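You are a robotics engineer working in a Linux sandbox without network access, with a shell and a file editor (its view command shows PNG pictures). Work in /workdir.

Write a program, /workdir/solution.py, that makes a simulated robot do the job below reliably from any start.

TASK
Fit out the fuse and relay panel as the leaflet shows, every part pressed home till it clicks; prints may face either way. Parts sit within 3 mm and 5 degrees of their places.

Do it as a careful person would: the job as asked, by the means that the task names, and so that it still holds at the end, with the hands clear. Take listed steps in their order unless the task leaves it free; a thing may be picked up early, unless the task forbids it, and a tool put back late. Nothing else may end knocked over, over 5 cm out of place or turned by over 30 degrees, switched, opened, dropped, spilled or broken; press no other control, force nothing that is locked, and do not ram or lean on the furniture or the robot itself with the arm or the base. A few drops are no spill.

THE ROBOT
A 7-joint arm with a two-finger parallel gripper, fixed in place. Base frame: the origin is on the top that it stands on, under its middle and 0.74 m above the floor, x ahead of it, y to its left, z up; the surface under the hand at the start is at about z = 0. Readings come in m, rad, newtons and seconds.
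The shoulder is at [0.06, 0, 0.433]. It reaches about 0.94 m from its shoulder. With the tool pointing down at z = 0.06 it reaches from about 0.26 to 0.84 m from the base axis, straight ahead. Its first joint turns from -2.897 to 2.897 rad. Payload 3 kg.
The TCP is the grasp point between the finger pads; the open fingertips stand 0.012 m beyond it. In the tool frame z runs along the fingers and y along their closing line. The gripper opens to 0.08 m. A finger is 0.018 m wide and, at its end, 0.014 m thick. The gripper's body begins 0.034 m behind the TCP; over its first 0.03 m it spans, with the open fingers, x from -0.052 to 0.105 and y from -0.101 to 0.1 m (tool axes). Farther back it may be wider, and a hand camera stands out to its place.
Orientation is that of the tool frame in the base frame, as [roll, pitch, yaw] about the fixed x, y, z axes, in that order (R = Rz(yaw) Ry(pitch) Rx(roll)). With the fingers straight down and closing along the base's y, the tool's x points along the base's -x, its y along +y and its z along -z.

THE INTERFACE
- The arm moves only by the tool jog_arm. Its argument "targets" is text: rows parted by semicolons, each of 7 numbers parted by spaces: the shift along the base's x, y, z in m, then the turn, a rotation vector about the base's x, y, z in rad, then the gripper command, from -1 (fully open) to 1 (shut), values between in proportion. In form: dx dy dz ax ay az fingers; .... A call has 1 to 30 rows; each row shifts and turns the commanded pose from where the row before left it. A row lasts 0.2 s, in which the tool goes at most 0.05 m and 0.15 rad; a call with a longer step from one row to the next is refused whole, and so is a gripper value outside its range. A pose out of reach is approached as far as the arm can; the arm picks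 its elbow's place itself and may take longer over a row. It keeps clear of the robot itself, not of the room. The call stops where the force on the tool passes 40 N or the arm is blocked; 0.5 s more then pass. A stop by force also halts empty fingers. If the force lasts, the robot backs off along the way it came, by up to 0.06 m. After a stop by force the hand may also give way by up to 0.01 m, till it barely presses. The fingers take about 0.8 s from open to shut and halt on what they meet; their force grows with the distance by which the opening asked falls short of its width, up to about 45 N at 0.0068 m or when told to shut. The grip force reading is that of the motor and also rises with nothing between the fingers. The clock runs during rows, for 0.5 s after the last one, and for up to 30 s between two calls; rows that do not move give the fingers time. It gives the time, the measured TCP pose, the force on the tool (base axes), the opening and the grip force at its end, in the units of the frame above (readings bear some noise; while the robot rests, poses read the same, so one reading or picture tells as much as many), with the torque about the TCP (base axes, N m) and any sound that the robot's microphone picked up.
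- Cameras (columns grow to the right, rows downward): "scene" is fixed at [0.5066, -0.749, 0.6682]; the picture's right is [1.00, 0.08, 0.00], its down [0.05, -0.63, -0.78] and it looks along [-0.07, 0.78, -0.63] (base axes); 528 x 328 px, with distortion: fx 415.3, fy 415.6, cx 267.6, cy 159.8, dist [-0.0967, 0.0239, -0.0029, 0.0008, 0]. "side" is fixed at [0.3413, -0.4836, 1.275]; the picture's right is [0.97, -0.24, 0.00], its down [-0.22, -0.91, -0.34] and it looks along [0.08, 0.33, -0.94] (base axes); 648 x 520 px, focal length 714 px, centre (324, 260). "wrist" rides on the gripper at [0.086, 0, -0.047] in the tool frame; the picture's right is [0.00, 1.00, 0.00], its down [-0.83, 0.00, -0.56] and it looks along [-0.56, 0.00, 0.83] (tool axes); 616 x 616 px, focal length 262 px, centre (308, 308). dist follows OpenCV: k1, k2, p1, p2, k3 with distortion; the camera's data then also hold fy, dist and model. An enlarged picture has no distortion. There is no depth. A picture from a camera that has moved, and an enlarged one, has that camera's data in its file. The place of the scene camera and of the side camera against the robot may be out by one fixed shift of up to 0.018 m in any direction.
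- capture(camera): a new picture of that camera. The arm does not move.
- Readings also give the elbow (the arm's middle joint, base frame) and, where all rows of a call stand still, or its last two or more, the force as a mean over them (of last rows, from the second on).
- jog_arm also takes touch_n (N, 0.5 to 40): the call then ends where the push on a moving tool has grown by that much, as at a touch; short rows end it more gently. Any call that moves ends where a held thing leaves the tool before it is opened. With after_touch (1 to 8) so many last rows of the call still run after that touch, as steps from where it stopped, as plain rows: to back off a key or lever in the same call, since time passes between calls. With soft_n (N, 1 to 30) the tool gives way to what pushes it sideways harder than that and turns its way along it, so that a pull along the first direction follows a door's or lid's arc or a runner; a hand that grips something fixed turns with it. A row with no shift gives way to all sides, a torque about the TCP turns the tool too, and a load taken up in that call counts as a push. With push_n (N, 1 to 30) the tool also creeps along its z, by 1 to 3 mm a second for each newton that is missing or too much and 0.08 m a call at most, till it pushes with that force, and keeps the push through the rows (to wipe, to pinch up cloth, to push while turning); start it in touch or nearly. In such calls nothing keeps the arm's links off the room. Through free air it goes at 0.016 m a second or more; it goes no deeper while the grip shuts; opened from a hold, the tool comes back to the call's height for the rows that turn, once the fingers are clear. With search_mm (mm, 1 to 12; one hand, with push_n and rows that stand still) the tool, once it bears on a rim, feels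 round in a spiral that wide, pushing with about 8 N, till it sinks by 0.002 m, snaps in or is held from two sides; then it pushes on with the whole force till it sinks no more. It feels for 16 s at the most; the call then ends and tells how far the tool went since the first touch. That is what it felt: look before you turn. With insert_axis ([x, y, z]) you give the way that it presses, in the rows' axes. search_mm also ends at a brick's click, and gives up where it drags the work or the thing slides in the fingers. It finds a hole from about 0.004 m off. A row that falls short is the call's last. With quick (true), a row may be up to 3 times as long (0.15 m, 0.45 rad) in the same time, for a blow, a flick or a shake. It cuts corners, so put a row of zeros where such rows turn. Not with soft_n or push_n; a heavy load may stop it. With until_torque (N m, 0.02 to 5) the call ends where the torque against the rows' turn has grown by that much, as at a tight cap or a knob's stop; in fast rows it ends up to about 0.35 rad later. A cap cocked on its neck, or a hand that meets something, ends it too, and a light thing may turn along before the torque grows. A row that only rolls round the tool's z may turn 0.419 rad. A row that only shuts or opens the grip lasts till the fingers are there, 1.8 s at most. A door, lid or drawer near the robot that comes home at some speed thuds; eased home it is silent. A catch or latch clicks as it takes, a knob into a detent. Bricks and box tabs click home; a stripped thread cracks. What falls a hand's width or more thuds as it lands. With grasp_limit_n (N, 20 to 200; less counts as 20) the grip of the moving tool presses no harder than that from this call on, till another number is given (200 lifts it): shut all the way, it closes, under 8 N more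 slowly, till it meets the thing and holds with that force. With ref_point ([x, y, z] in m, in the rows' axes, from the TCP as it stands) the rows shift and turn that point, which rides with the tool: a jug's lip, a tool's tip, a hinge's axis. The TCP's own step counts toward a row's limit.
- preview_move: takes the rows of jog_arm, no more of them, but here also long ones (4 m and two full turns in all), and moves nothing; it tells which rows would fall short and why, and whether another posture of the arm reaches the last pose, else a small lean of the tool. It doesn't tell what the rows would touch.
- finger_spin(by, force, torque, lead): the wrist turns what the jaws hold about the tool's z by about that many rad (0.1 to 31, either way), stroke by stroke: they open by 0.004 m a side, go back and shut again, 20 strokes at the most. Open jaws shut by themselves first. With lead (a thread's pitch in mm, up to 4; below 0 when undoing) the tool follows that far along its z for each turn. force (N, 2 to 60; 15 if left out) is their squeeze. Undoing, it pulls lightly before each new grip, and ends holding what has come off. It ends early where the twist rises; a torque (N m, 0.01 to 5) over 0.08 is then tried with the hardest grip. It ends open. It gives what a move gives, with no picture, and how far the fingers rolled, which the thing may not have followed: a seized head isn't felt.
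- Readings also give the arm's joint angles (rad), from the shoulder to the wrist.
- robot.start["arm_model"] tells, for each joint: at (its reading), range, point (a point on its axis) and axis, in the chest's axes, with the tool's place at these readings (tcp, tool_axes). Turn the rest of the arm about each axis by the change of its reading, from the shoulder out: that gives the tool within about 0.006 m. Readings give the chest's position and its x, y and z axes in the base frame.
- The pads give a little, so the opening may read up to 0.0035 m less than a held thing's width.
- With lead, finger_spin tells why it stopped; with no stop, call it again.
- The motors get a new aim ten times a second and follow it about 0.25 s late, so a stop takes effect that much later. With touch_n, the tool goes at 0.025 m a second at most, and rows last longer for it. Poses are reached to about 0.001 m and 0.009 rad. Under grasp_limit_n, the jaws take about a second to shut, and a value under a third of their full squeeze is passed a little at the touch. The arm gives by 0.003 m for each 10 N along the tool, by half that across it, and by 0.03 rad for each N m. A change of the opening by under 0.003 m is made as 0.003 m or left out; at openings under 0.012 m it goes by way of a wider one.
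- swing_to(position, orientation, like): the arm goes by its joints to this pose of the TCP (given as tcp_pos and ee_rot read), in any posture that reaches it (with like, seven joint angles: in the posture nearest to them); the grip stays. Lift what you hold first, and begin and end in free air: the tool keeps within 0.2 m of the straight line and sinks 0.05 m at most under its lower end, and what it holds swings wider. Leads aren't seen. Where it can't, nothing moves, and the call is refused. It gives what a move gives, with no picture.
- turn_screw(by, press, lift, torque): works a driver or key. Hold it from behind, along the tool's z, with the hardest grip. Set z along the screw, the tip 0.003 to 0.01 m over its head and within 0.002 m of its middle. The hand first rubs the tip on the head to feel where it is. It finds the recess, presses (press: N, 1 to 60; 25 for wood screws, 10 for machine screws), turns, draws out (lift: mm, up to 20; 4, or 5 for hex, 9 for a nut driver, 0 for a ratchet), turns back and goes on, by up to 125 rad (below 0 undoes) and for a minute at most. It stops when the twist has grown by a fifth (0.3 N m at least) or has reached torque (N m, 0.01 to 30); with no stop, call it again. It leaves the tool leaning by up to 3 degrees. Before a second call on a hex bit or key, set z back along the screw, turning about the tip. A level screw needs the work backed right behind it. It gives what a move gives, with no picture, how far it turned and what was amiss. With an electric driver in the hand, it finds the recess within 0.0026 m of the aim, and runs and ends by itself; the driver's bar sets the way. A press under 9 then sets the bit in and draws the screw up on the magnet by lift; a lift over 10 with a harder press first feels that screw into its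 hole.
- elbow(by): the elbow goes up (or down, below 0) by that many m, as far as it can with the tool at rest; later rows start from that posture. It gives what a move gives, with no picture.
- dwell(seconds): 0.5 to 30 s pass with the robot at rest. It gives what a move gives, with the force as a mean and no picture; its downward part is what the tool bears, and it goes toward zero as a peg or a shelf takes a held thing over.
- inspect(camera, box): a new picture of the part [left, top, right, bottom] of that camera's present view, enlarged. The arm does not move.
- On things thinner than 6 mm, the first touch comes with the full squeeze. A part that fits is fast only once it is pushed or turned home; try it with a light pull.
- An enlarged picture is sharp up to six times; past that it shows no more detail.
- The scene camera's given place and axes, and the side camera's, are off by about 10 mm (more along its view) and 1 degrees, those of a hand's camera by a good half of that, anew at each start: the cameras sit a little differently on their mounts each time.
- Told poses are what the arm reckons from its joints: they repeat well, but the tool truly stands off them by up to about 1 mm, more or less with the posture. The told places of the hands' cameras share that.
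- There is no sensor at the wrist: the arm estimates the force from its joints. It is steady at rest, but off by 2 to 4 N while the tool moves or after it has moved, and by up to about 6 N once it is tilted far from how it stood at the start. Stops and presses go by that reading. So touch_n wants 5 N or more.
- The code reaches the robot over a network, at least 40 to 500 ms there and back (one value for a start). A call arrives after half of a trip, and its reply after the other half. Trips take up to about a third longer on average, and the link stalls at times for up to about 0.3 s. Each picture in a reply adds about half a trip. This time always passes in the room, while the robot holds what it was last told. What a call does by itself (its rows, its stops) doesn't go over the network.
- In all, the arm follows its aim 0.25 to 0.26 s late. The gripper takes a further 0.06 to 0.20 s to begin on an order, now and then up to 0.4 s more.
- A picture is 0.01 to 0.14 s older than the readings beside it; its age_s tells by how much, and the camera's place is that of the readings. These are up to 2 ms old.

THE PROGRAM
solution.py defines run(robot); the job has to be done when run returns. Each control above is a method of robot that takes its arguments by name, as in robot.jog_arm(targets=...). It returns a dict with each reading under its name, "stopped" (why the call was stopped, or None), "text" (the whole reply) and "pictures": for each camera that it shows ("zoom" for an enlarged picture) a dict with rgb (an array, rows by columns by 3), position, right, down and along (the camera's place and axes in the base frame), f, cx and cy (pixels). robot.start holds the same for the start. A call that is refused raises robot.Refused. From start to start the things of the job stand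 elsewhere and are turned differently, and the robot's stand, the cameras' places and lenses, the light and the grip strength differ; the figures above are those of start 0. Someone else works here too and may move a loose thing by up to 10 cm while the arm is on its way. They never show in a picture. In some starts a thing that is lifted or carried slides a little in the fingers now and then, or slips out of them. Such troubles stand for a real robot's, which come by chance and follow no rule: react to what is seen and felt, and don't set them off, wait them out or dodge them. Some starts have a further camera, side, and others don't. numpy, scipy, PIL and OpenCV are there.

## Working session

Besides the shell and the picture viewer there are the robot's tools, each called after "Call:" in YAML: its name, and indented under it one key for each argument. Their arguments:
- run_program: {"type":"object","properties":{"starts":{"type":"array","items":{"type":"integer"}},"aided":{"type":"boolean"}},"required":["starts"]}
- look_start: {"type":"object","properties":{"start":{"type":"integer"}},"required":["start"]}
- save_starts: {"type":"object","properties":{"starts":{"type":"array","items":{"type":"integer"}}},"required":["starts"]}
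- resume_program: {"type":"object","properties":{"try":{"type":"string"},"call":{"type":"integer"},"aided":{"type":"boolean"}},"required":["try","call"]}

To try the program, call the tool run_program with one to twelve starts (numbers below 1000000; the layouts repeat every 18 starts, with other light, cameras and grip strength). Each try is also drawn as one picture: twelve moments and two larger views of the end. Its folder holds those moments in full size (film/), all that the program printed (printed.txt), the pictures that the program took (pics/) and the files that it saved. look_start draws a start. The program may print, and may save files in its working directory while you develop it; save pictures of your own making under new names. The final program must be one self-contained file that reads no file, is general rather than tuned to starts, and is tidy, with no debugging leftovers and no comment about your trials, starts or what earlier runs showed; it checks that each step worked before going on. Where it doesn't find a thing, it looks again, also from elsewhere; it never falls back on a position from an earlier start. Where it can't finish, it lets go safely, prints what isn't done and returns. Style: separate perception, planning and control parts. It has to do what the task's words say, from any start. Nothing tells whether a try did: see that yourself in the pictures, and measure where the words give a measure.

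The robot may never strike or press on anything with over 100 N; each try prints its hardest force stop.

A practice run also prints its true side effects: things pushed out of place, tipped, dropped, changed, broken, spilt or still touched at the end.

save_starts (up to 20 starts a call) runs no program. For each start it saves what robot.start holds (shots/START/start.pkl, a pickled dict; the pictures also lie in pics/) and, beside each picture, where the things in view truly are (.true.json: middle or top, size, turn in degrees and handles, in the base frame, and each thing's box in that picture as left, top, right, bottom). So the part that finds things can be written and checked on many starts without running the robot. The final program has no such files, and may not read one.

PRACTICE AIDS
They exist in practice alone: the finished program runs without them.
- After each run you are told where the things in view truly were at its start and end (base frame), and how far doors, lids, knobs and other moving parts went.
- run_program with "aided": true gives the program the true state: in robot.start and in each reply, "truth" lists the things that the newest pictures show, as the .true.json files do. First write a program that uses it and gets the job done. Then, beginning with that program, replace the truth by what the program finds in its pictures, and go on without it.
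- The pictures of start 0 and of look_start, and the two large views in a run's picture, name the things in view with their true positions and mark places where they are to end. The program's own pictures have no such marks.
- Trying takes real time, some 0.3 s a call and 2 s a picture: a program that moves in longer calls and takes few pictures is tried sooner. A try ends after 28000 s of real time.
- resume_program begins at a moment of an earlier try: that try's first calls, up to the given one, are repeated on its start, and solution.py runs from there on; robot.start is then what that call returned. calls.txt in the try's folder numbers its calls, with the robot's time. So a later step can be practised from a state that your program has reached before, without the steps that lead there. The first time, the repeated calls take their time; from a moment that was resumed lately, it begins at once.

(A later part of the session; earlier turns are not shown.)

```bash
cd /workdir/dev; nproc; free -g | head -2; cat src/60_holds.py
```

```text
2
               total        used        free      shared  buff/cache   available
Mem:               3           0           3           0           0           3
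# ======================================================================================
# Planning: how to take a part and where to put it
# ======================================================================================

PAD_STEP = 0.75 * MM
PAD = np.array([(x + 0.5, 0, z + 0.5) for x in range(-12, 12) for z in range(-8, 16)]) * PAD_STEP
TIP_HEIGHTS = np.array([0.8, 1.6, 3, 4.5, 6, 9, 13, 19, 27]) * MM
MARGIN = 0.6 * MM
LET_GO = 4 * MM
HOVER = 0.11


def lean_of(tool):
    return np.arctan2(norm(tool[:2, 2]), -tool[2, 2])


def hand_at_work(opening, shut_to=None):
    return PALM.grown(np.array([[3], [3], [0.8], [3], [3]]) * MM) + fingers(opening, shut_to)


def grasps(shape, frame, closing, lean, step, heights):
    """Tool poses in a part's frame that close along one of its axes, and the cost of each.

    The tool comes from above, with its tips at the heights over the part's underside,
    and leans so that its camera rises.
    """
    down = unit(-frame[2, :3] * (1 - np.abs(closing)))
    ahead = np.cross(closing, down)
    axes = np.transpose([ahead * np.cos(lean) - down * np.sin(lean), closing, down * np.cos(lean) + ahead * np.sin(lean)])
    corners = shape.corners - shape.middle
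    reach, bottom = min((corners @ ahead).max(), 25 * MM) + 15 * MM, (corners @ down).max()
    depths = bottom - heights[heights < np.ptp(corners @ down)] - 9 * MM * abs(np.sin(lean)) - 12 * MM * np.cos(lean)
    places = (np.arange(-reach, reach, step)[:, None, None] * ahead + depths[:, None] * down).reshape(-1, 3) + shape.middle
    if closing[2]:
        places[:, 2] = (shape.corners[:, 2].min() + shape.corners[:, 2].max()) / 2
    pads = places[:, None] + PAD @ axes.T
    low = np.resize(heights[:len(depths)], len(places)) < 2 * MM
    centre, halves = shape.bearing(closing)
    bears = np.all((np.abs(pads - centre) < halves) | (closing != 0), axis=2)
    area = bears.sum(axis=1) * PAD_STEP ** 2
    lever = np.abs(np.sum((pads - shape.middle) @ ahead * bears, axis=1)) / np.maximum(bears.sum(axis=1), 1)
    enough = area >= (0.55 * 4 * halves[0] * halves[1] if closing[2] and shape is not COVER else 8 * MM ** 2)
    costs = 12 * MM / np.sqrt(area + 1e-9) + 25 * lever + 0.12 * low
    return pose(places[enough], axes), costs[enough]


def touches(shape, frame):
    """Tool poses that put the shut fingertips on a part's top, and the cost of each.

    Leaning fingers reach past the middle, so that the part does not tip as they draw it.
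    """
    leans, yaws = np.meshgrid(np.array([0, 15, -15, 27, -27, 36, 42, 46, 50, 53]) * DEG, np.arange(0, 360, 6) * DEG)
    leans, yaws, centre = leans.reshape(-1, 1), yaws.reshape(-1, 1), middle(shape, frame)
    enter, leave = shape.body.at(frame).crossings(centre[None], Z[None])
    tips = (12 * Z - 9 * np.sign(leans) * X) * MM
    past = pose(X * np.sign(leans) * (0.35 * shape.size.min() + 1.2 * MM))
    tops = pose(centre + Z * leave[enter < leave].max()) @ turn(Z * yaws) @ past
    return tops @ turn(X * np.pi) @ turn(Y * leans) @ pose(-tips), 0.7 * np.abs(leans[:, 0])


def path_lengths(free, start):
    """How far each free cell of a raster is from a start, in cells; those at the edge of the free room count double."""
    lengths, toll = np.full(free.shape, np.inf), ~ndimage.binary_erosion(free, np.ones((3, 3)))
    for _ in range(2 * len(free)):
        lengths[start] = 0
        onward = ndimage.grey_erosion(lengths, structure=-np.hypot(*np.mgrid[-1:2, -1:2]), mode='nearest') + toll
        lengths = np.where(free, np.minimum(lengths, onward), np.inf)
    return lengths


def descent(lengths, end):
    """The rows and columns of the shortest path back to the start, from the cell with a flat index."""
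    padded, path = np.pad(lengths, 1, constant_values=np.inf), [np.array(np.unravel_index(end, lengths.shape))]
    while lengths[tuple(path[-1])] > 0:
        row, column = path[-1]
        around = padded[row:row + 3, column:column + 3] + 0.99 * np.hypot(*np.mgrid[-1:2, -1:2])
        path.append(path[-1] + np.unravel_index(around.argmin(), (3, 3)) - 1)


class Hold:
    """A grasp on a part: the tool's pose in the part's frame and where it takes it, and the part's goal."""

    def __init__(self, local, tool, width, opening, goal, cost):
        self.local, self.tool, self.width, self.opening, self.goal, self.cost = local, tool, width, opening, goal, cost
        self.take = self.leave = self.rest = self.slide = self.held = None


class Approach:
    """A straight way to a pose of the tool, from a posture in free air."""

    def __init__(self, tool, hover, joints, cost):
        self.tool, self.hover, self.joints, self.cost = tool, hover, joints, cost
        self.back = unit(hover[:3, 3] - tool[:3, 3])


def approaches(arm, tools, hand, obstacles, joints_now, upright=False):
    """The best approach to each of the tool poses, or None: from above between the fingers, or else along them."""
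    found = [None] * len(tools)
    index, joints = arm.postures(tools)
    above = unit(Z - tools[:, :3, 1] * tools[:, 2:3, 1])
    for extra, backs in ((0, above), (0.5, -tools[:, :3, 2]))[:1 if upright else 2]:
        way = pose(backs[:, None] * np.array([0, 0.1, 0.25, 0.45, 0.7, 1])[:, None] * HOVER) @ tools[:, None]
        gaps = obstacles.clearance(hand, way.reshape(-1, 4, 4)).reshape(len(tools), -1)
        free = ((gaps.min(axis=1) > 0) & (gaps[:, -1] > 0.008))[index]
        if not free.any():
            continue
        lows = joints[free]
        highs, reached = arm.solve(way[index[free], -1], lows)
        reached &= np.minimum(arm.clearance(lows, obstacles), arm.clearance(highs, obstacles)) > 0.008
        costs = (extra + 0.5 * np.maximum(arm.strain(lows), arm.strain(highs))
                 + 0.1 * norm(highs - joints_now, axis=1) + 0.5 * np.maximum(np.abs(highs - lows).max(axis=1) - 0.5, 0))
        for n, high, cost in zip(index[free][reached], highs[reached], costs[reached]):
            if found[n] is None or cost < found[n].cost:
                found[n] = Approach(tools[n], way[n, -1], high, cost)
    return found


def lies_well(shape, frame):
    """Whether a part rests on a face from which it can be fitted."""
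    up = frame[2, :3]
    return up[2] > 0.9 if shape is COVER else abs(up[1]) > 0.9 if shape is FUSE else abs(up[2]) < 0.1


def releases(shape, frame, closing, floor, suits):
    """Poses at which a part may be let go, each with the pose in which it then comes to rest.

    One whose pose does not suit is also let go past its tipping point. The cover is righted by way of its end.
    """
    stands = [laid(shape, frame @ turn(closing * quarter * np.pi / 2), floor) for quarter in (0, 1, -1)]
    found = [(rest, rest) for rest in stands if suits(rest)]
    if suits(stands[0]):
        return found
    ends, margins = (stands[1:], [12]) if shape is COVER else (stands[:1], [10, 25])
    for upright, axis in itertools.product(ends, np.concatenate([np.eye(3), -np.eye(3)])):
        fallen = laid(shape, upright @ turn(axis * np.pi / 2), floor)
        if suits(fallen):
            tipping = np.arctan2(*(np.abs(one[2, :3]) @ shape.size for one in (fallen, upright)))
            found += [(lowered(shape, upright @ turn(axis * (tipping + margin * DEG)), floor), fallen) for margin in margins]
    return found + [(stands[0], stands[0])] * int(shape is COVER or lies_well(shape, stands[0]))


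class Planner:
    """Finds holds that the hand and the arm have room for, both where a part lies and at its goal."""

    def __init__(self, arm, bench, joints):
        self.arm, self.bench, self.joints = arm, bench, joints

    def holds(self, kind, frame, as_if, closing, leans, heights, step, goals, here, there):
        """The best hold for each lean and goal; as_if is the pose that the part takes as the fingers close."""
        shape, found = kind.shape, []
        width = np.ptp(apply(frame, shape.corners) @ as_if[:3, :3] @ closing)
        here = here.near(frame[:3, 3], 0.2)
        for lean in np.array(leans) * DEG:
            local, costs = grasps(shape, as_if, closing, lean, step, heights)
            if not len(local):
                continue
            wide, narrow = (here.clearance(hand_at_work(width + play, width), as_if @ local, 0.005) >= MARGIN
                            for play in (7 * MM, 4 * MM))
            costs = np.where(narrow & (shape.solid.clearance(PALM, local) > 3 * MM), costs + 0.4 * ~wide, np.inf)
            for goal in goals:
                if np.isfinite(costs.min()) and lean_of(goal @ local[0]) < 62 * DEG:
                    room = there.near(goal[:3, 3], 0.2).clearance(hand_at_work(width + LET_GO, width), goal @ local, 0.005)
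                    total = np.where(room < MARGIN, np.inf, costs)
                    n = total.argmin()
                    if np.isfinite(total[n]):
                        opening = width + (7 * MM if wide[n] else 4 * MM)
                        found.append(Hold(local[n], as_if @ local[n], width, opening, goal, total[n]))
        return found

    def reachable(self, holds, here):
        """Those of the holds that the arm can take, cheapest first."""
        for opening in {hold.opening for hold in holds}:
            some = [hold for hold in holds if hold.opening == opening]
            tools = np.array([hold.tool for hold in some])
            for hold, take in zip(some, approaches(self.arm, tools, hand_at_work(opening), here, self.joints)):
                hold.take = take
        for hold in holds:
            hold.cost += self.shyness(hold.tool)
        return sorted((hold for hold in holds if hold.take), key=lambda hold: hold.cost + hold.take.cost)

    def shyness(self, tool):
        """The cost of a tool's pose for being like those that have failed."""
        gaps = [difference(tool, failed) for failed in self.bench.shunned]
        return sum(1.5 * np.exp(-norm(shift) / 0.02 - norm(spin) / 0.6) for shift, spin in gaps)

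    def fitting_holds(self, kind, frame, here):
        """Holds in which a part can be turned upright and started in its place."""
        shape, start, up = kind.shape, raised(self.bench.home(kind), kind.parting), frame[2, :3]
        goals = [start @ turn(Z * yaw) for yaw in np.linspace(0, 2 * np.pi, 12 if shape is BUNG else 2, endpoint=False)]
        there = self.bench.obstacles(kind)
        if up[2] > 0.9:
            holds = [hold for closing in (Y, -Y) for hold in self.holds(
                kind, frame, frame, closing, (-15, 0, 15, 30, 45), TIP_HEIGHTS[3:], 5 * MM, goals, here, there)]
            for hold in holds:
                hold.cost += 1.5 * lean_of(hold.local)
            return holds
        if not lies_well(shape, frame) or norm(difference(laid(shape, frame, 0), frame)[1]) > DEG:
            return []
        closing = np.cross(np.round(up), Z)
        return self.holds(kind, frame, frame, closing, (44, 47, 50, 52), TIP_HEIGHTS[:1], 0.5 * MM, goals, here, there)

    def hemmed_in(self, kind, frame):
        """Whether a relay lies so that it would be held along the row, where its twin leaves room at a corner only."""
        return kind.shape is RELAY and abs(frame[2, 1]) > 0.9 and RELAY in [other.shape for other in self.bench.fitted]

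    def fit(self, kind, fussy):
        """The best hold that takes a part to its place; or None. If fussy, it is not by a mere corner."""
        if fussy and self.hemmed_in(kind, self.bench.parts[kind]):
            return None
        here = self.bench.obstacles(kind)
        holds = self.reachable(self.fitting_holds(kind, self.bench.parts[kind], here), here)
        for hold in holds[:16]:
            hold.leave, = approaches(self.arm, (hold.goal @ hold.local)[None], hand_at_work(hold.width), here,
                                     hold.take.joints, upright=True)
        return min((hold for hold in holds if hold.leave), default=None,
                   key=lambda hold: hold.cost + hold.take.cost + hold.leave.cost)

    def moving_holds(self, kind, frame, here, skews):
        """Holds in which a part can be laid on a bare table; the fingers may turn it a little as they close."""
        def suits(rest):
            return lies_well(shape, rest) and not self.hemmed_in(kind, rest)

        shape, table, found = kind.shape, self.bench.room()[:1], []
        for axis, skew in itertools.product(np.eye(3), skews):
            along = frame[:3, :3] @ axis
            if abs(along[2]) > 0.75 or np.ptp(shape.corners @ axis) > 0.07:
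                continue
            slopes = {np.clip(np.arcsin(along[2]), -limit, limit).round(2) for limit in (25 * DEG, 10 * DEG, 0)}
            for slope, side in itertools.product(slopes, (1, -1)):
                wanted = turn(Z * (heading(along) + skew * DEG))[:3, :3] @ [np.cos(slope), 0, np.sin(slope)]
                twist = swing_between(axis, wanted @ frame[:3, :3])
                as_if = moved(shape, frame, [0, 0, 0, *twist])
                pairs = releases(shape, as_if, axis, self.bench.panel[2, 3] + MM, suits)
                for hold in self.holds(kind, frame, as_if, side * axis, (-30, -15, 0, 15, 30, 42, 52), TIP_HEIGHTS, 2.5 * MM,
                                       [goal for goal, _ in pairs], here, table):
                    hold.rest = next(rest for goal, rest in pairs if goal is hold.goal)
                    leans = lean_of(hold.tool) + lean_of(hold.goal @ hold.local)
                    fall = norm(difference(hold.rest, hold.goal)[1])
                    hold.cost += 1.5 * axis[2] + 4 * norm(twist) + 0.7 * leans + 1.2 * fall + 6 * (not suits(hold.rest))
                    found.append(hold)
        return found

    def move(self, kind, skews):
        """The best hold that takes a part to a free spot from which it can be fitted; or None."""
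        frame, here = self.bench.parts[kind], self.bench.obstacles(kind)
        for skew in skews:
            for hold in self.reachable(self.moving_holds(kind, frame, here, {-skew, skew}), here)[:6]:
                if self.choose_spot(kind, hold, here):
                    return hold
        return None

    def hindrances(self, kind):
        """The loose parts that keep the hand from a part."""
        bench, frame = self.bench, self.bench.parts[kind]
        fixed = bench.cleared().obstacles()
        for hold in self.reachable(self.moving_holds(kind, frame, fixed, (-15, 0, 15)), fixed)[:1]:
            way = pose(hold.take.back * np.arange(0, 0.05, 0.01)[:, None]) @ hold.tool
            return [other for other, at in bench.parts.items() if other is not kind and other not in bench.fitted
                    and other.shape.solid.at(at).clearance(hand_at_work(hold.opening, hold.width), way).min() < 2 * MM]
        return []

    def awkwardness(self, kind, shifts, here):
        """How hard a part would be to take after each of some level shifts."""
        shape, frame = kind.shape, self.bench.parts[kind]
        floor, ends = underside(shape, frame), middle(shape, frame) * [1, 1, 0] + shifts
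        holds = self.moving_holds(kind, laid(shape, frame, floor), Boxes(), (0,))
        free = [here.clearance(hand_at_work(hold.opening + 8 * MM), pose(shifts) @ hold.tool, MM) > 0 for hold in holds]
        reach = np.abs(norm(ends[:, :2] - self.arm.shoulder[:2], axis=1) - 0.47)
        outside = norm(np.maximum(np.abs(apply(inv(self.bench.panel), ends)[:, :2]) - [0.38, 0.24], 0), axis=1)
        return (3 / (0.5 + np.sqrt(np.sum(free, axis=0))) + 15 * np.maximum(reach - 0.22, 0) + 30 * outside
                + 100 * here.distances(ends + Z * (floor - MM)).min(axis=1))

    def drag(self, kind):
        """The best way to slide a part under the shut fingertips to where it is easier to take; or None."""
        frame, here, hand = self.bench.parts[kind], self.bench.obstacles(kind), hand_at_work(0)
        tools, costs = touches(kind.shape, frame)
        gaps = here.clearance(hand, tools, 4 * MM)
        holds = self.reachable([Hold(inv(frame) @ tool, tool, 0, 0, None, cost - 200 * gap)
                                for tool, cost, gap in zip(tools, costs, gaps) if gap > MARGIN], here)
        grid = Grid(np.eye(4), 0.3, 0.3, 0.01)
        shifts, start = grid.points.reshape(-1, 3), grid.points[..., 0].size // 2
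        room = here.clearance(kind.shape.solid, pose(shifts + Z * 2 * MM) @ frame, 1.5 * MM)
        free = room > room[start] - 0.5 * MM
        awkward = np.full(len(shifts), np.inf)
        awkward[free] = self.awkwardness(kind, shifts[free], here)
        for hold in holds[:4] + holds[4::len(holds) // 12 + 1]:
            passable = free & (here.clearance(hand, pose(shifts) @ hold.tool, MM) > MARGIN)
            lengths = path_lengths(passable.reshape(grid.points.shape[:2]), tuple(grid.middle))
            totals = awkward + 3 * grid.step * lengths.ravel()
            if totals.min() > totals[start] - 0.1:
                continue
            hold.slide = grid.place(descent(lengths, totals.argmin())[::-1, ::-1])
            way = pose(hold.slide) @ hold.tool
            joints, reached = self.arm.solve(way, np.tile(hold.take.joints, (len(way), 1)))
            if reached.all() and self.arm.clearance(joints, here).min() > 0.008:
                hold.leave, = approaches(self.arm, way[-1:], hand, here, joints[-1])
                hold.rest = pose(hold.slide[-1]) @ frame
                if hold.leave:
                    return hold
        return None

    def choose_spot(self, kind, hold, here):
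        """Puts the goal of a hold where there is room to set the part down and to take it again."""
        shape, bench = kind.shape, self.bench
        goal, rest = (pose(-middle(shape, frame) * [1, 1, 0]) @ frame for frame in (hold.goal, hold.rest))
        rest = pose(-Z * MM) @ rest
        bare, table = Planner(self.arm, bench.cleared(), self.joints), bench.room()[:1]
        again = bare.fitting_holds(kind, rest, table) if lies_well(shape, rest) else bare.moving_holds(kind, rest, table, (0,))
        if not again:
            return False
        again = min(again, key=lambda other: other.cost)
        places = np.array([bench.place(x, y) * [1, 1, 0] for x in np.arange(-0.3, 0.31, 0.05) for y in np.arange(-0.28, -0.1, 0.04)])
        spots = (pose(places)[:, None] @ turn(Z * np.arange(8)[:, None] * np.pi / 4)).reshape(-1, 4, 4)
        things = here[1:]
        hands = [(hand_at_work(hold.opening), spots @ goal @ hold.local), (hand_at_work(again.opening), spots @ again.tool)]
        room = np.min([things.clearance(shape.solid, spots @ rest) - 0.015] + [things.clearance(*hand) for hand in hands], axis=0)
        wrists = hands[1][1][:, :3, 3] - 0.2 * hands[1][1][:, :3, 2]
        costs = (8 * np.abs(norm(wrists[:, :2] - self.arm.shoulder[:2], axis=1) - 0.42)
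                 + norm(spots[:, :2, 3] - hold.tool[:2, 3], axis=1)
                 + 0.3 * norm(difference(hands[0][1], hold.tool)[1], axis=1)
                 + 0.5 * norm(unit(hands[1][1][:, :2, 2] + 1e-9) - unit(spots[:, :2, 3]), axis=1)
                 + 12 * np.maximum(-0.18 - apply(inv(bench.panel), spots[:, :3, 3])[:, 1], 0))
        order = [n for n in np.argsort(costs) if room[n] > 0.01][:40]
        if not order:
            return False
        downs, ups = (approaches(self.arm, tools[order], hand, here, hold.take.joints, upright=True) for hand, tools in hands)
        options = [(costs[n] + down.cost + up.cost, n, down) for n, down, up in zip(order, downs, ups) if down and up]
        if options:
            _, n, hold.leave = min(options)
            hold.goal, hold.rest = spots[n] @ goal, spots[n] @ rest
        return bool(options)

    def press(self, kind):
        """The approach of the shut fingertips to the top of a part that is home; or None."""
        top = self.bench.home(kind) @ pose(Z * (kind.shape.corners[:, 2].max() + 13.5 * MM))
        tools = top @ turn(Z * np.arange(4)[:, None] * np.pi / 2) @ turn(X * np.pi)
        ways = approaches(self.arm, tools, hand_at_work(0), self.bench.obstacles(kind), self.joints, upright=True)
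        way = min(filter(None, ways), key=lambda one: one.cost, default=None)
        if way:
            way.tool = pose(-Z * 1.5 * MM) @ way.tool
        return way
```

```bash
cd /workdir/dev; cat src/70_driver.py src/80_handling.py src/90_job.py
```

```text
# ======================================================================================
# Control: the robot's calls
# ======================================================================================

class Trouble(Exception):
    """A step did not work out."""


class Miss(Trouble):
    """The hand did not get hold of a part."""


class Driver:
    """Moves the robot and keeps its latest readings."""

    def __init__(self, robot):
        self.robot = robot
        self.mount = Mount()
        self.command = -1.0
        self.clicks = 0
        self.note(robot.start)
        self.aim = self.tool
        self.mount.note(self.tool, View(robot.start['pictures']['wrist']).told)

    def note(self, reply):
        self.reply = reply
        self.tool = pose(reply['tcp_pos'], Rotation.from_euler('xyz', reply['ee_rot']).as_matrix())
        self.joints = np.array(reply['joint angles'])
        self.force = np.array(reply['ft_force'])
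        self.opening = reply['grip_width']
        heard = [line for line in reply['text'].splitlines() if line.startswith('heard')]
        self.clicks += any('snap' in line or 'click' in line for line in heard)

    def swing(self, goal, joints):
        """Go by the joints to a pose; tells whether the arm took the order."""
        angles = Rotation.from_matrix(goal[:3, :3]).as_euler('xyz')
        try:
            self.note(self.robot.swing_to(position=goal[:3, 3].tolist(), orientation=angles.tolist(),
                                          like=joints.tolist()))
        except self.robot.Refused:
            return False
        if not self.settle(goal):
            raise Trouble('a swing was stopped')
        return True

    def follow(self, *legs, **options):
        """Go straight from goal to goal, each given with its longest step a row; tells whether the tool got there."""
        rows, start = [], self.aim
        for goal, step in legs:
            shift, spin = difference(goal, start)
            count = int(np.ceil(max(norm(shift) / step, norm(spin) / 0.1, 1)))
            rows += [' '.join(f'{value:.6f}' for value in (*shift / count, *spin / count, self.command))] * count
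            start = goal
        for done in range(0, len(rows), 30):
            self.note(self.robot.jog_arm(targets=';'.join(rows[done:done + 30]), **options))
            if self.reply['stopped']:
                break
        return self.settle(start)

    def glide(self, goal, step=0.025, **options):
        return self.follow((goal, step), **options)

    def feel(self, near, goal, force):
        """Go to a pose near a goal and creep on; tells whether the tool met that force on the way."""
        return not self.follow((near, 5 * MM), (goal, 1.2 * MM), touch_n=force)

    def touch(self, near, goal):
        """Feel for a light touch; an early one is tried again, since the force reading wavers as the arm sets off."""
        met = self.feel(near, goal, 6)
        return self.feel(near, goal, 8) if met and self.tool[2, 3] > near[2, 3] - 2 * MM else met

    def withdraw(self, way):
        """Back out along an approach, slowly at first; go on after a stop."""
        for _ in range(2):
            if self.follow((pose(way.back * 0.015) @ self.aim, 5 * MM), (way.hover, 0.025)):
                return

    def search(self, millimetres):
        """Bear down lightly and feel round in a spiral until the tool sinks."""
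        self.note(self.robot.jog_arm(targets=f'0 0 0 0 0 0 {self.command}', push_n=10, search_mm=millimetres,
                                     insert_axis=[0, 0, -1]))
        self.aim = self.tool

    def settle(self, goal):
        arrived = not self.reply['stopped'] and 'out of reach' not in self.reply['text']
        self.aim = goal if arrived else self.tool
        return arrived

    def grip(self, opening, limit=200):
        command = float(np.clip(1 - opening / 0.04, -1, 1))
        if command != self.command:
            self.command = command
            self.glide(self.aim, grasp_limit_n=limit)

    def look(self):
        return self.wrist_view(self.robot.capture(camera='wrist')['pictures']['wrist'])

    def zoom(self, place, radius):
        """An enlarged picture of a ball round a place."""
        whole = View(self.robot.start['pictures']['wrist'], self.mount)
        whole.told = self.tool @ self.mount.told()
        size = len(whole.rgb)
        local = apply(inv(whole.frame), place[None])[0]
        half = np.clip(whole.focal[0] * radius * norm(local) / local[2] ** 2, size / 12, size / 2)
        column, row = np.clip(whole.project(place), half, size - half)
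        box = [int(column - half), int(row - half), int(column - half) + int(2 * half), int(row - half) + int(2 * half)]
        return self.wrist_view(self.robot.inspect(camera='wrist', box=box)['pictures']['zoom'])

    def wrist_view(self, picture):
        view = View(picture, self.mount)
        self.mount.note(self.tool, view.told)
        view.tool, view.opening = view.told @ inv(self.mount.told()), self.opening
        return view
# ======================================================================================
# Control: handling the parts
# ======================================================================================

def holds_part(shape, local, opening):
    """Whether an opening of the fingers goes with a part held in this way, by its pins or by its body."""
    closing = np.abs(local[:3, 1])
    give = 3.8 * MM if shape is BUNG else 2.3 * MM
    return shape.size @ closing - give < opening < np.ptp(shape.corners @ closing) + 0.9 * MM


class Fitter:
    """Takes the parts, lays them ready where need be, starts them in their places and presses them home."""

    def __init__(self, robot):
        self.driver, self.arm = Driver(robot), Arm(robot.start)
        self.scout = Scout(self.driver, self.arm)
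        self.bench = self.scout.bench
        self.carried = None

    def planner(self):
        return Planner(self.arm, self.bench, self.driver.joints)

    def install(self, kind):
        """Fits one part, beginning anew from a look at it whenever a step fails."""
        self.bench.shunned, failures, misses = [], 0, 0
        for attempt in range(24):
            self.scout.find(kind)
            try:
                hold = self.planner().fit(kind, fussy=attempt < 5) if len(self.bench.shunned) < 3 else None
                if hold is None:
                    self.make_ready(kind)
                    continue
                self.take(kind, hold)
                clicks = self.driver.clicks
                self.start(kind, hold, fussy=failures < 2)
                self.press(kind, clicks)
                return
            except Trouble as trouble:
                self.put_back()
                failures, misses = failures + 1, misses + 1 if isinstance(trouble, Miss) else 0
                if failures == 14:
                    raise
                if failures % 5 == 0:
                    self.bench.shunned = []
                if misses % 4 == 3:
                    self.scout.doubt(kind)
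        raise Trouble(f'the {kind.name} could not be laid ready')

    def make_ready(self, kind):
        """Takes a part to where it can be fitted from, or else clears away one that is in the way."""
        if self.shift(kind, (0, 15)):
            return
        for other in self.planner().hindrances(kind):
            self.scout.find(other)
            if self.shift(other, (0, 15, 30)):
                return
        if not self.shift(kind, (30, 45)):
            raise Miss(f'there is no room to take the {kind.name}')

    def shift(self, kind, skews):
        """Carries or slides a part to a better spot; tells whether there was a way to."""
        planner = self.planner()
        if len(self.bench.shunned) < 2:
            hold = planner.move(kind, skews) or planner.drag(kind)
        else:
            hold = planner.drag(kind) or planner.move(kind, skews)
        if hold is None:
            return False
        if hold.slide is None:
            self.take(kind, hold)
            self.set_down(kind, hold, hold.leave)
        else:
            self.slide(kind, hold)
        self.bench.parts[kind], self.bench.shunned = hold.rest, []
        return True

    def come_over(self, kind, hold):
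        """Brings the hand over a part, and corrects the hold by a last look at it."""
        driver, scout, bench, way = self.driver, self.scout, self.bench, hold.take
        bench.shunned.append(way.tool)
        driver.grip(hold.opening)
        scout.travel(way.hover, way.joints, bench.obstacles())
        try:
            if not driver.glide(pose(way.back * 0.045) @ way.tool, 0.012):
                raise Miss(f'the hand was stopped over the {kind.name}')
            correction = scout.sight(kind)
        except Trouble:
            driver.withdraw(way)
            raise
        bench.parts[kind] = correction @ bench.parts[kind]
        return correction

    def slide(self, kind, hold):
        """Presses the shut fingertips on a part and draws it along, until they are there or sink off it."""
        driver, way = self.driver, hold.take
        place = middle(kind.shape, self.bench.parts[kind])
        tool = pose(apply(self.come_over(kind, hold), place[None])[0] - place) @ way.tool
        if not driver.touch(raised(tool, 4 * MM), raised(tool, -4 * MM)):
            driver.withdraw(way)
            raise Miss(f'the fingers did not meet the {kind.name}')
        pressed = raised(driver.aim, -2.5 * MM)
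        for leg in np.array_split(hold.slide, len(hold.slide) // 2):
            if not driver.follow(*[(pose(shift) @ pressed, 5.1 * MM) for shift in leg]) or (
                    driver.tool[2, 3] < pressed[2, 3] + 0.5 * MM):
                hold.rest = pose(leg[0] - hold.slide[-1] - 0.6 * (leg[-1] - leg[0])) @ hold.rest
                hover = pose(way.back * HOVER) @ driver.aim
                return driver.withdraw(Approach(driver.aim, hover, driver.joints, 0))
        driver.withdraw(hold.leave)

    def take(self, kind, hold):
        """Grips a part and lifts it."""
        driver, way = self.driver, hold.take
        way.tool = self.come_over(kind, hold) @ way.tool
        try:
            way.tool = self.reach_down(kind, way)
            driver.grip(0, limit=20 if kind.shape is COVER or abs(hold.local[2, 1]) > 0.5 else 200)
            if not holds_part(kind.shape, hold.local, driver.opening):
                raise Miss(f'the fingers did not close on the {kind.name}')
        except Trouble:
            self.let_go(hold.opening, way)
            raise
        shift, spin = difference(inv(way.tool) @ driver.tool, np.eye(4))
        hold.local = nudged(hold.local, [shift[0], 0, shift[2], 0, spin[1], 0])
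        hold.held, self.carried = driver.opening, (kind, hold)
        self.scout.load = kind.shape.solid.at(inv(hold.local))
        driver.withdraw(way)
        self.check_grip()

    def reach_down(self, kind, way):
        """Brings the fingers round a part; tips that go close to its floor feel for it.

        Gives the pose meant for the tool, with the height of the floor as it was felt.
        """
        driver, tool = self.driver, way.tool
        gap = fingers(0).at(tool).corners()[..., 2].min() - underside(kind.shape, self.bench.parts[kind])
        beyond = (gap + 4 * MM) / way.back[2] if gap < 2 * MM else 0
        if driver.touch(pose(way.back * 5 * MM) @ tool, pose(-way.back * beyond) @ tool):
            rounding = 0.35 * MM * abs(np.sin(2 * lean_of(tool)))
            early = driver.tool[2, 3] - tool[2, 3] + gap + rounding
            if not beyond or early > 2.5 * MM:
                raise Miss(f'the fingers met something beside the {kind.name}')
            return raised(tool, early)
        if beyond:
            driver.glide(tool)
        return tool

    def check_grip(self):
        kind, hold = self.carried
        if abs(self.driver.opening - hold.held) > 2.5 * MM:
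            raise Trouble(f'the {kind.name} slipped')

    def put_back(self):
        """Lays what the hand still holds where it was taken, or else right below."""
        driver = self.driver
        for attempt in range(4):
            if self.carried is None:
                return
            kind, hold = self.carried
            driver.glide(driver.aim)
            hold.held = driver.opening
            if hold.held < 2 * MM:
                self.carried, self.scout.load = None, Boxes()
            elif attempt < 3:
                with contextlib.suppress(Trouble):
                    self.set_down(kind, hold, hold.take)
            else:
                below = Approach(raised(driver.aim, -driver.aim[2, 3]), driver.aim, driver.joints, 0)
                driver.glide(below.tool, 5 * MM, touch_n=6)
                self.let_go(hold.opening, below)

    def set_down(self, kind, hold, way):
        """Lowers the part in the hand along a way until it rests, and lets it go."""
        self.scout.travel(way.hover, way.joints, self.bench.obstacles(kind))
        self.check_grip()
        if self.driver.glide(pose(way.back * 0.035) @ way.tool, 0.015):
            self.driver.touch(pose(way.back * 4 * MM) @ way.tool, raised(way.tool, -3 * MM))
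        self.let_go(hold.opening, way)

    def let_go(self, opening, way):
        self.driver.grip(opening)
        self.carried, self.scout.load = None, Boxes()
        self.driver.withdraw(way)

    def start(self, kind, hold, fussy):
        """Starts the part in the hand in its place, and lets it go; if fussy, not one that seems to have slid."""
        driver, scout, way = self.driver, self.scout, hold.leave
        scout.travel(way.hover, way.joints, self.bench.obstacles(kind))
        self.check_grip()
        goal = scout.sight_panel() @ hold.goal
        try:
            if not driver.glide(raised(goal @ hold.local, 0.04), 0.015):
                raise Trouble('the hand was stopped over the panel')
            self.check_grip()
            if fussy and scout.has_slid(kind, hold.local):
                raise Trouble(f'the {kind.name} slid in the fingers')
            self.enter(kind, raised(goal @ hold.local, kind.proud - kind.parting))
            if kind.parting < kind.proud:
                self.push_on(goal @ hold.local)
        except Trouble:
            driver.withdraw(way)
            raise
        self.bench.parts[kind] = goal
        self.let_go(hold.width + LET_GO, way)

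    def enter(self, kind, tool):
        """Pushes the part in the hand down into its socket, feeling round for it where it bears on the rim."""
        driver, depth = self.driver, kind.entry - kind.proud

        def left():
            return driver.tool[2, 3] - tool[2, 3]

        driver.feel(raised(tool, depth + 2.5 * MM), raised(tool, -3.5 * MM), 16)
        for attempt in range(4):
            self.check_grip()
            if left() < (min(2.2 * MM, depth - 1.8 * MM) if attempt else 1.3 * MM):
                return
            if attempt == 3 or left() > depth + 4 * MM:
                break
            driver.search(2.5 + 0.5 * attempt)
            driver.feel(driver.aim, raised(driver.aim, -3.5 * MM - left()), 16)
        raise Trouble(f'the {kind.name} would not go in')

    def push_on(self, tool):
        """Pushes a started part in the hand on toward its home, harder each time, until it clicks."""
        driver, clicks = self.driver, self.driver.clicks
        aside = (driver.tool[:3, 3] - tool[:3, 3]) * [1, 1, 0]
        for depth in (3, 5, 7):
            driver.feel(driver.aim, pose(aside + depth * MM * (0.5 * tool[:3, 2] * [1, 1, 0] - Z)) @ tool, 30)
            if driver.clicks > clicks or driver.tool[2, 3] < tool[2, 3]:
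                return

    def press(self, kind, clicks):
        """Presses a part that has been started until it is home; clicks tells how many were heard before that.

        The arm gives like a spring, so the depth that it is sent to sets the force.
        """
        driver, bench = self.driver, self.bench
        way = self.planner().press(kind)
        if way is None:
            raise Trouble(f'there is no room to press the {kind.name}')
        driver.grip(0)
        self.scout.travel(way.hover, way.joints, bench.obstacles())
        driver.glide(raised(way.tool, 0.03), 0.02)
        near, home = raised(way.tool, kind.entry + 2 * MM), False
        for depth in (6, 8, 10, 10, 10):
            stopped = driver.feel(near, raised(way.tool, -MM * (5 if driver.clicks > clicks else depth)), 36)
            near, left = driver.aim, driver.tool[2, 3] - way.tool[2, 3]
            seated = left < 2 * MM if driver.clicks > clicks else depth == 10 and left < 0.8 * MM
            home = seated and not stopped and left > -3 * MM
            if home or left < -3 * MM:
                break
        driver.withdraw(way)
        if not home:
            raise Trouble(f'the {kind.name} did not go home')
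        bench.parts[kind] = bench.home(kind)
        bench.fitted.append(kind)

    def stand_clear(self):
        self.put_back()
        self.driver.glide(raised(self.driver.aim, max(0.25 - self.driver.tool[2, 3], 0)))
# ======================================================================================
# The job
# ======================================================================================

def fit_out(fitter):
    """Works through the leaflet, and once more for what had to be left out; the cover stays off while a fuse is missing."""
    fitter.scout.survey()
    for kind in KIT + KIT:
        missing = fitter.bench.missing()
        if kind not in missing or kind.shape is COVER and missing[0].shape is FUSE:
            continue
        try:
            fitter.install(kind)
        except (Trouble, ValueError) as trouble:
            print(f'The {kind.name} is left out for now: {trouble}.')
            fitter.stand_clear()


def run(robot):
    fitter = Fitter(robot)
    try:
        fit_out(fitter)
    except (Trouble, ValueError, robot.Refused) as trouble:
        print(f'The work had to stop: {trouble}.')
    fitter.stand_clear()
    missing = [kind.name for kind in fitter.bench.missing()]
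    print('Not fitted: ' + ', '.join(missing) + '.' if missing else 'Every part is pressed home.')
```

```bash
cd /workdir/dev; cat src/75_looking.py src/40_bench.py src/55_views.py
```

```text
# ======================================================================================
# Control: getting about and looking
# ======================================================================================

UNEXPLORED = Boxes.spanning((200, 1300, -1300, 1300, 0, 285), (0, 200, 280, 1300, 0, 285), (0, 200, -1300, -220, 0, 285))
NEAR, FAR = (0.26, 0, -0.26), (0.5, 0.25, 0, -0.25, -0.5)


class Scout:
    """Takes the hand round the bench and keeps the knowledge of it up to date."""

    def __init__(self, driver, arm):
        self.driver, self.arm = driver, arm
        self.bench = Bench(spot_panel([View(picture) for picture in driver.reply['pictures'].values()]))
        self.load = Boxes()
        self.options, self.scores, self.blanks = {}, {}, {kind: [] for kind in KIT}

    def hand(self):
        return PALM + fingers(self.driver.opening) + self.load

    def travel(self, goal, joints, obstacles):
        """Goes to a posture in short swings, none of which ends with the wrist straight.

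        A leg that the arm will not swing is followed with the tool.
        """
        driver, arm = self.driver, self.arm
        routes = (arm.route(driver.joints, joints, self.hand(), obstacles, margin) for margin in (0.025, 0.02, 0.015))
        stops = next(filter(None, routes), None)
        if stops is None:
            arm.refused.append(joints)
            raise Trouble('there is no clear way')
        for stop, tool in zip(stops, [*arm.tools(stops)[:-1], goal]):
            for step in steps_between(driver.joints, stop, 1.0)[:-1]:
                if not straight_wrist(step):
                    driver.swing(arm.tools(step)[0], step)
            if not driver.swing(tool, stop):
                between = arm.tools(steps_between(driver.joints, stop, 0.15))[:-1]
                if not driver.follow(*[(one, 0.025) for one in (*between, tool)]):
                    arm.refused.append(joints)
                    raise Trouble('the arm did not get through')

    def visit(self, place, toward, distance, obstacles, roll=None, blockers=Boxes()):
        """Brings the camera to look at a place; tells whether it got there."""
        goals, costs = lookouts(place, unit(toward), distance, self.driver.mount.true(), self.bench.screens() + blockers, roll)
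        for _ in range(3):
            choice = best_posture(self.arm, goals, costs, self.hand(), obstacles, self.driver.joints)
            if choice is None:
                break
            try:
                self.travel(*choice, obstacles)
                return True
            except Trouble:
                costs = costs + 3 * (norm(goals[:, :3] - choice[0][:3], axis=(1, 2)) < 1)
        return False

    def mask(self, views, boxes=Boxes(), margin=0.003):
        for view in views:
            view.hide((fingers(view.opening) + PALM[:2]).grown(margin).at(view.tool) + boxes)

    def survey(self):
        """Finds the panel, the leaflet, the boards and the parts."""
        driver, bench = self.driver, self.bench
        driver.glide(pose(Z * max(0.36 - driver.tool[2, 3], 0)) @ driver.aim)
        self.orient_panel()
        wide, tiles = self.sweep(NEAR, -0.16, Z, bench.room() + STAND + UNEXPLORED)
        self.place_leaflet(wide, 0.02)
        self.calibrate()
        self.place_leaflet(wide, 0.003)
        self.take_stock(tiles, NEAR)

    def orient_panel(self):
        """Tells the panel's front from its back by its labels, looking again until they show."""
        driver, bench = self.driver, self.bench
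        for roll in (None, 0, np.pi / 2, -np.pi / 2):
            if self.visit(bench.place(0, 0), Z, 0.43, STAND + UNEXPLORED, roll):
                yaws = np.concatenate([np.arange(-8, 9, 2), np.arange(172, 189, 2)]) * DEG
                panel, score = align_labels(driver.zoom(bench.place(0, 0), 0.17), bench.panel, 0.05, yaws)
                if score > 0.42:
                    bench.panel = panel
                    return
                bench.panel = spot_panel([driver.look()])
        raise Trouble('the panel was not found')

    def sweep(self, columns, front, toward, obstacles):
        """Wide pictures from over the bench, along its back and its front, and enlarged ones that tile it."""
        wide, tiles = [], []
        for x, y in [(x, 0.06) for x in columns] + [(x, front) for x in columns[::-1]]:
            if self.visit(self.bench.place(x, y), toward, 0.42, obstacles):
                wide.append(self.driver.look())
                for dx, dy in itertools.product((-0.1, 0.1), repeat=2):
                    tiles.append(self.driver.zoom(self.bench.place(x + dx, y + dy), 0.125))
        if len(wide) < 3:
            raise Trouble('the bench could not be looked over')
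        return wide, tiles

    def place_leaflet(self, wide, margin):
        bench = self.bench
        self.mask(wide, STAND.grown(margin), margin)
        bench.table = table_tone(wide, bench.panel)
        bench.leaflet = find_leaflet(wide, bench.panel, bench.table)

    def calibrate(self):
        """Looks at the panel's labels from all sides to learn how the camera sits on the hand."""
        bench = self.bench
        middle_of_deck = bench.place(0, -0.015, DECK)
        low_things = Boxes.spanning((-550, 550, -350, 350, 0, 50)).at(bench.panel)
        obstacles = bench.room() + STAND + bench.screens().grown(0.02)[len(STAND):] + low_things
        inward = heading(self.arm.shoulder - middle_of_deck)
        views = []
        for twist in (0, 0.7, -0.7):
            for x, y, distance, roll in ((0, 0, 0.19, 0), (0.6, -0.2, 0.2, 1.6), (0, -0.65, 0.3, 1.0),
                                         (0, -0.1, 0.33, -0.5), (-0.6, -0.2, 0.2, -1.6), (0, -0.6, 0.18, -2.5)):
                if self.visit(middle_of_deck, bench.panel[:3, :3] @ [x, y, 1], distance, obstacles, inward + roll + twist):
                    views.append(self.driver.zoom(middle_of_deck, 0.11))
            panel, misfit = calibrate(views, bench.panel, self.driver.mount)
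            if misfit < 0.2 * MM:
                bench.panel = panel
                return
        raise Trouble('the camera could not be calibrated')

    def take_stock(self, tiles, columns, lost=None):
        """Finds the boards, and the poses that each loose part may have.

        Faint parts are also sought right by the panel, and a lost one on top of the panel and of other parts.
        """
        bench = self.bench
        screens, fitted = bench.screens().grown(0.003), bench.cleared().loose().grown(MM)
        self.mask(tiles, screens + fitted + PANEL.at(bench.panel).grown(-2 * MM))
        bench.boards = find_boards(tiles, bench.panel, bench.table)

        def search(kind, zone, halves, under=Boxes()):
            self.options[kind] += candidates(kind, bench.table, tiles, zone, halves, bench.fixtures() + under, bench.credence)

        self.options = {kind: [] for kind in bench.missing()}
        for kind in self.options:
            search(kind, bench.panel @ pose(-Y * 0.055), (max(columns) + 0.19, 0.375))
        found = self.choose()
        faint = [kind for kind in self.options if kind not in found or found[kind][0] < 0.3]
        self.mask(tiles, screens + fitted)
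        for kind in faint:
            search(kind, bench.panel, (0.125, 0.075))
        if lost in faint:
            search(lost, raised(bench.panel, DECK), (0.125, 0.075))
            self.mask(tiles, screens)
            for perch in bench.perches(lost):
                search(lost, *perch)
        self.choose()

    def choose(self):
        """Takes the loose parts to lie at the likeliest of their poses, other than where they were sought in vain."""
        found = assign({kind: [(score, frame) for score, frame in ranked(fits)
                               if all(norm(middle(kind.shape, frame) - blank) > 0.012 for blank in self.blanks[kind])]
                        for kind, fits in self.options.items()})
        self.bench.parts = {**self.bench.cleared().parts, **{kind: frame for kind, (_, frame) in found.items()}}
        return found

    def find(self, kind):
        """Makes sure where a part lies, and looks the bench over again if it is not where it was."""
        bench = self.bench
        if self.examine(kind, kind.faintest):
            return
        front, outward = Z - 0.35 * bench.panel[:3, 1], Z + 0.35 * unit(bench.place(0, 0) * [1, 1, 0])
        for columns, toward, care in ((NEAR, Z, 1.3), (NEAR, front, 1.15), (FAR, Z, 1.15), (NEAR, outward, 1), (FAR, front, 0.8)):
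            if care <= 1:
                self.blanks[kind].clear()
            if self.seek(kind, columns, toward, care * kind.faintest):
                return
        raise Trouble(f'the {kind.name} was not found')

    def seek(self, kind, columns, toward, bar):
        """Looks the bench over, and examines the likeliest places of a part until its score at one passes a bar."""
        bench = self.bench
        self.driver.grip(0.08)
        self.take_stock(self.sweep(columns, -0.22, toward, bench.obstacles())[1], columns, kind)
        for _ in range(3):
            if self.examine(kind, bar):
                return True
            if kind in bench.parts:
                self.blanks[kind].append(middle(kind.shape, bench.parts[kind]))
                self.choose()
        return False

    def doubt(self, kind):
        """Looks the bench over for something that is more like a part than what has passed for it."""
        frame = self.bench.parts[kind]
        self.blanks[kind] = [middle(kind.shape, frame)]
        if not self.seek(kind, NEAR, Z, 1.15 * self.scores[kind]):
            self.blanks[kind] = []
            self.choose()
            self.bench.parts[kind] = frame

    def examine(self, kind, bar):
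        """Looks at a part closely from three sides, and from three more if unsure; tells whether it passes a bar."""
        bench, shape, frame = self.bench, kind.shape, self.bench.parts.get(kind)
        if frame is None:
            return False
        views, others = [], bench.fixtures() + bench.loose(kind)
        blockers = (others + bench.screens()).grown(-MM)
        for sides in (((0.45, -0.35), (-0.45, -0.35), (0, 0.05)), ((0.5, 0.15), (0, -0.6), (-0.5, 0.15))):
            place = middle(shape, frame)
            for x, y in sides:
                if self.visit(place, bench.panel[:3, :3] @ [x, y, 1], 0.22, bench.obstacles(), blockers=others):
                    views.append(self.driver.zoom(place, 0.042 + 0.45 * shape.size.max()))
            self.mask(views)
            floor = bench.floor_under(kind, place)
            score, frame = pinpoint(kind, bench.table, views, frame, floor, blockers, bench.credence)
            if score < 0.6 * kind.faintest or score > 1.4 * kind.faintest and norm(middle(shape, frame) - place) < 0.025:
                break
        if score < bar:
            return False
        self.scores[kind] = score
        bench.parts[kind] = settled(kind, bench.table, views, (score, frame), floor + np.array([0, 0.008]), blockers)
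        return True

    def sight(self, kind):
        """The small level move that takes a part from where it is thought to lie to where the camera sees it."""
        bench, shape, frame = self.bench, kind.shape, self.bench.parts[kind]
        view = self.driver.zoom(middle(shape, frame), 0.012 + 0.6 * shape.size.max())
        self.mask([view], margin=MM)
        blockers = (bench.fixtures() + bench.loose(kind)).grown(-MM)
        score, seen = refit(kind, bench.table, [view], frame, blockers, (3 * MM, 1.5 * MM, 1.2 * MM))
        shift, spin = difference(seen @ pose(shape.middle), frame @ pose(shape.middle))
        if score < 0.5 * kind.faintest or norm(shift) > 3 * MM:
            raise Miss(f'the {kind.name} is not where it was')
        place = middle(shape, frame)
        return pose(place + shift * [1, 1, 0]) @ turn(Z * spin[2]) @ pose(-place)

    def has_slid(self, kind, local):
        """Whether the part in the hand is seen to sit otherwise than it was taken."""
        size = kind.shape.size.max()
        view = self.driver.zoom(middle(kind.shape, self.driver.tool @ inv(local)), 0.015 + 0.6 * size)
        self.mask([view], margin=0.3 * MM)
        shift, spin = slide_in_hand(kind, self.bench.table, view, local)
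        return abs(shift[2]) > 1.2 * MM + 0.04 * size or norm(spin) > 16 * DEG

    def sight_panel(self):
        """The small move that takes the panel from where it is thought to stand to where the camera sees it."""
        bench = self.bench
        view = self.driver.zoom(bench.place(0, -0.015, DECK), 0.11)
        panel = sight_panel(view, bench.panel, bench.fixtures() + bench.cleared().loose() + self.hand().at(view.tool))
        return np.eye(4) if panel is None else panel @ inv(bench.panel)
# ======================================================================================
# What is known of the bench
# ======================================================================================

class Bench:
    """Where things stand, in the base frame."""

    def __init__(self, panel):
        self.panel = panel
        self.table = None
        self.leaflet = None
        self.boards = {}
        self.parts = {}
        self.fitted = []
        self.shunned = []

    def cleared(self):
        """The same bench without the loose parts."""
        bench = copy.copy(self)
        bench.parts = {kind: self.parts[kind] for kind in self.fitted}
        return bench

    def missing(self):
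        return [kind for kind in KIT if kind not in self.fitted]

    def place(self, x, y, z=0.0):
        return apply(self.panel, np.array([[x, y, z]]))[0]

    def home(self, kind):
        return self.panel @ kind.home

    def depth(self):
        """How far behind the panel the bench may be used: as far as the leaflet's prop."""
        return 0.3 if self.leaflet is None else apply(inv(self.panel), self.leaflet[None, :3, 3])[0, 1] + 0.19

    def screens(self):
        """The things that stand high enough to hide parts."""
        return STAND + (Boxes() if self.leaflet is None else LEAFLET.at(self.leaflet))

    def fixtures(self):
        return sum((BOARDS[n].solid.at(frame) for n, frame in self.boards.items()), PANEL.at(self.panel))

    def credence(self, shape, frame):
        """How far a part's pose can be believed: it does not sink into the top, a board, the housing or fitted parts."""
        solid = sum((BOARDS[n].solid.at(at) for n, at in self.boards.items()), PANEL[:2].at(self.panel))
        solid += Boxes() if shape is COVER else self.cleared().loose()
        gap = min(underside(shape, frame) - self.panel[2, 3], solid.clearance(shape.body, frame[None])[0])
        return commonness(shape, frame) / (1 + (max(-gap - 3 * MM, 0) / (4 * MM)) ** 2)

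    def floor_under(self, kind, place):
        """The height of the top, the panel's deck or the other part on which a part lies with its middle at a place."""
        on_deck = place[2] > DECK and PANEL.at(self.panel).distances(place).min() < 0.03
        enter, leave = self.loose(kind).crossings(place[None], -Z[None])
        return max([self.panel[2, 3] + DECK * on_deck, *(place[2] - enter[(enter < leave) & (enter > 0)])])

    def perches(self, kind):
        """The tops of the other parts that a part may have fallen on: a level frame, its half sides and the part below."""
        for other, frame in self.parts.items():
            if other is not kind and other.shape not in (FUSE, BUNG):
                corners = other.shape.body.at(frame).corners()[0]
                yield pose([*corners.mean(axis=0)[:2], corners[:, 2].max()]), np.ptp(corners, axis=0)[:2] / 2, other.shape.body.at(frame)

    def loose(self, *without):
        return sum((kind.shape.solid.at(frame) for kind, frame in self.parts.items() if kind not in without), Boxes())

    def room(self):
        """The top, and what the arm keeps out of: the back, the space over it and the unsurveyed corners."""
        back = self.depth() / MM
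        return Boxes.spanning((-2000, 2000, -2000, 2000, -100, 0), (-2000, 2000, back, 1000, 0, 1500),
                              (-2000, 2000, back - 150, 1000, 560, 1500),
                              (-2000, -445, 262, 1000, 0, 230), (445, 2000, 262, 1000, 0, 230)).at(self.panel)

    def obstacles(self, *without):
        return self.room() + self.screens() + self.fixtures() + self.loose(*without)
# ======================================================================================
# Planning: postures and places to look from
# ======================================================================================

def best_posture(arm, goals, costs, hand, obstacles, joints_now, inertia=0.2, margin=0.02):
    """The cheapest goal that the arm reaches with room to spare: the goal and the joints."""
    free = np.flatnonzero(obstacles.clearance(hand, goals) >= margin)
    free = free[np.argsort(costs[free])]
    for batch in np.array_split(free, len(free) // 80 + 1):
        if not len(batch):
            continue
        index, joints = arm.postures(goals[batch])
        if len(index):
            total = (costs[batch[index]] + 0.5 * arm.strain(joints) + inertia * norm(joints - joints_now, axis=1)
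                     + np.where(arm.clearance(joints, obstacles) >= margin, 0, np.inf))
            if np.isfinite(total.min()):
                return goals[batch[index[total.argmin()]]], joints[total.argmin()]
    return None


def lookouts(place, toward, distance, mount, blockers, roll=None):
    """Tool poses from which the camera sees a place, clear of the fingers, and their costs.

    The wish is a camera at that distance in the direction toward, seen from the place.
    """
    goals, costs = [], []
    around = np.arange(8) * np.pi / 4
    leans = [(0, 0)] + [(lean * DEG, side) for lean in (12, 25, 40) for side in around]
    rolls = np.arange(12) * np.pi / 6
    aside = unit(np.cross(toward, X if abs(toward[0]) < 0.9 else Y))
    for lean, side in leans:
        ray = -Rotation.from_rotvec(lean * Rotation.from_rotvec(toward * side).apply(aside)).apply(toward)
        screened = blockers.grown(0.008).block((place - ray * 0.04)[None], -ray[None])[0]
        ups = np.stack([np.cos(rolls), np.sin(rolls), 0 * rolls], axis=1)
        rights = unit(np.cross(ups, ray))
        axes = np.stack([rights, np.cross(ray, rights), np.broadcast_to(ray, rights.shape)], axis=2)
        for stretch in (1, 1.35):
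            cameras = pose(place - ray * distance * stretch, axes) @ turn(-X * 17 * DEG)
            goals.append(cameras @ inv(mount))
            unwished = 0 * rolls if roll is None else 0.8 * np.abs(wrapped(rolls - roll))
            costs.append(3 * lean + 2 * (stretch - 1) + 4 * screened + unwished + 0.5 * (1 + goals[-1][:, 2, 2]))
    return np.concatenate(goals), np.concatenate(costs)
```

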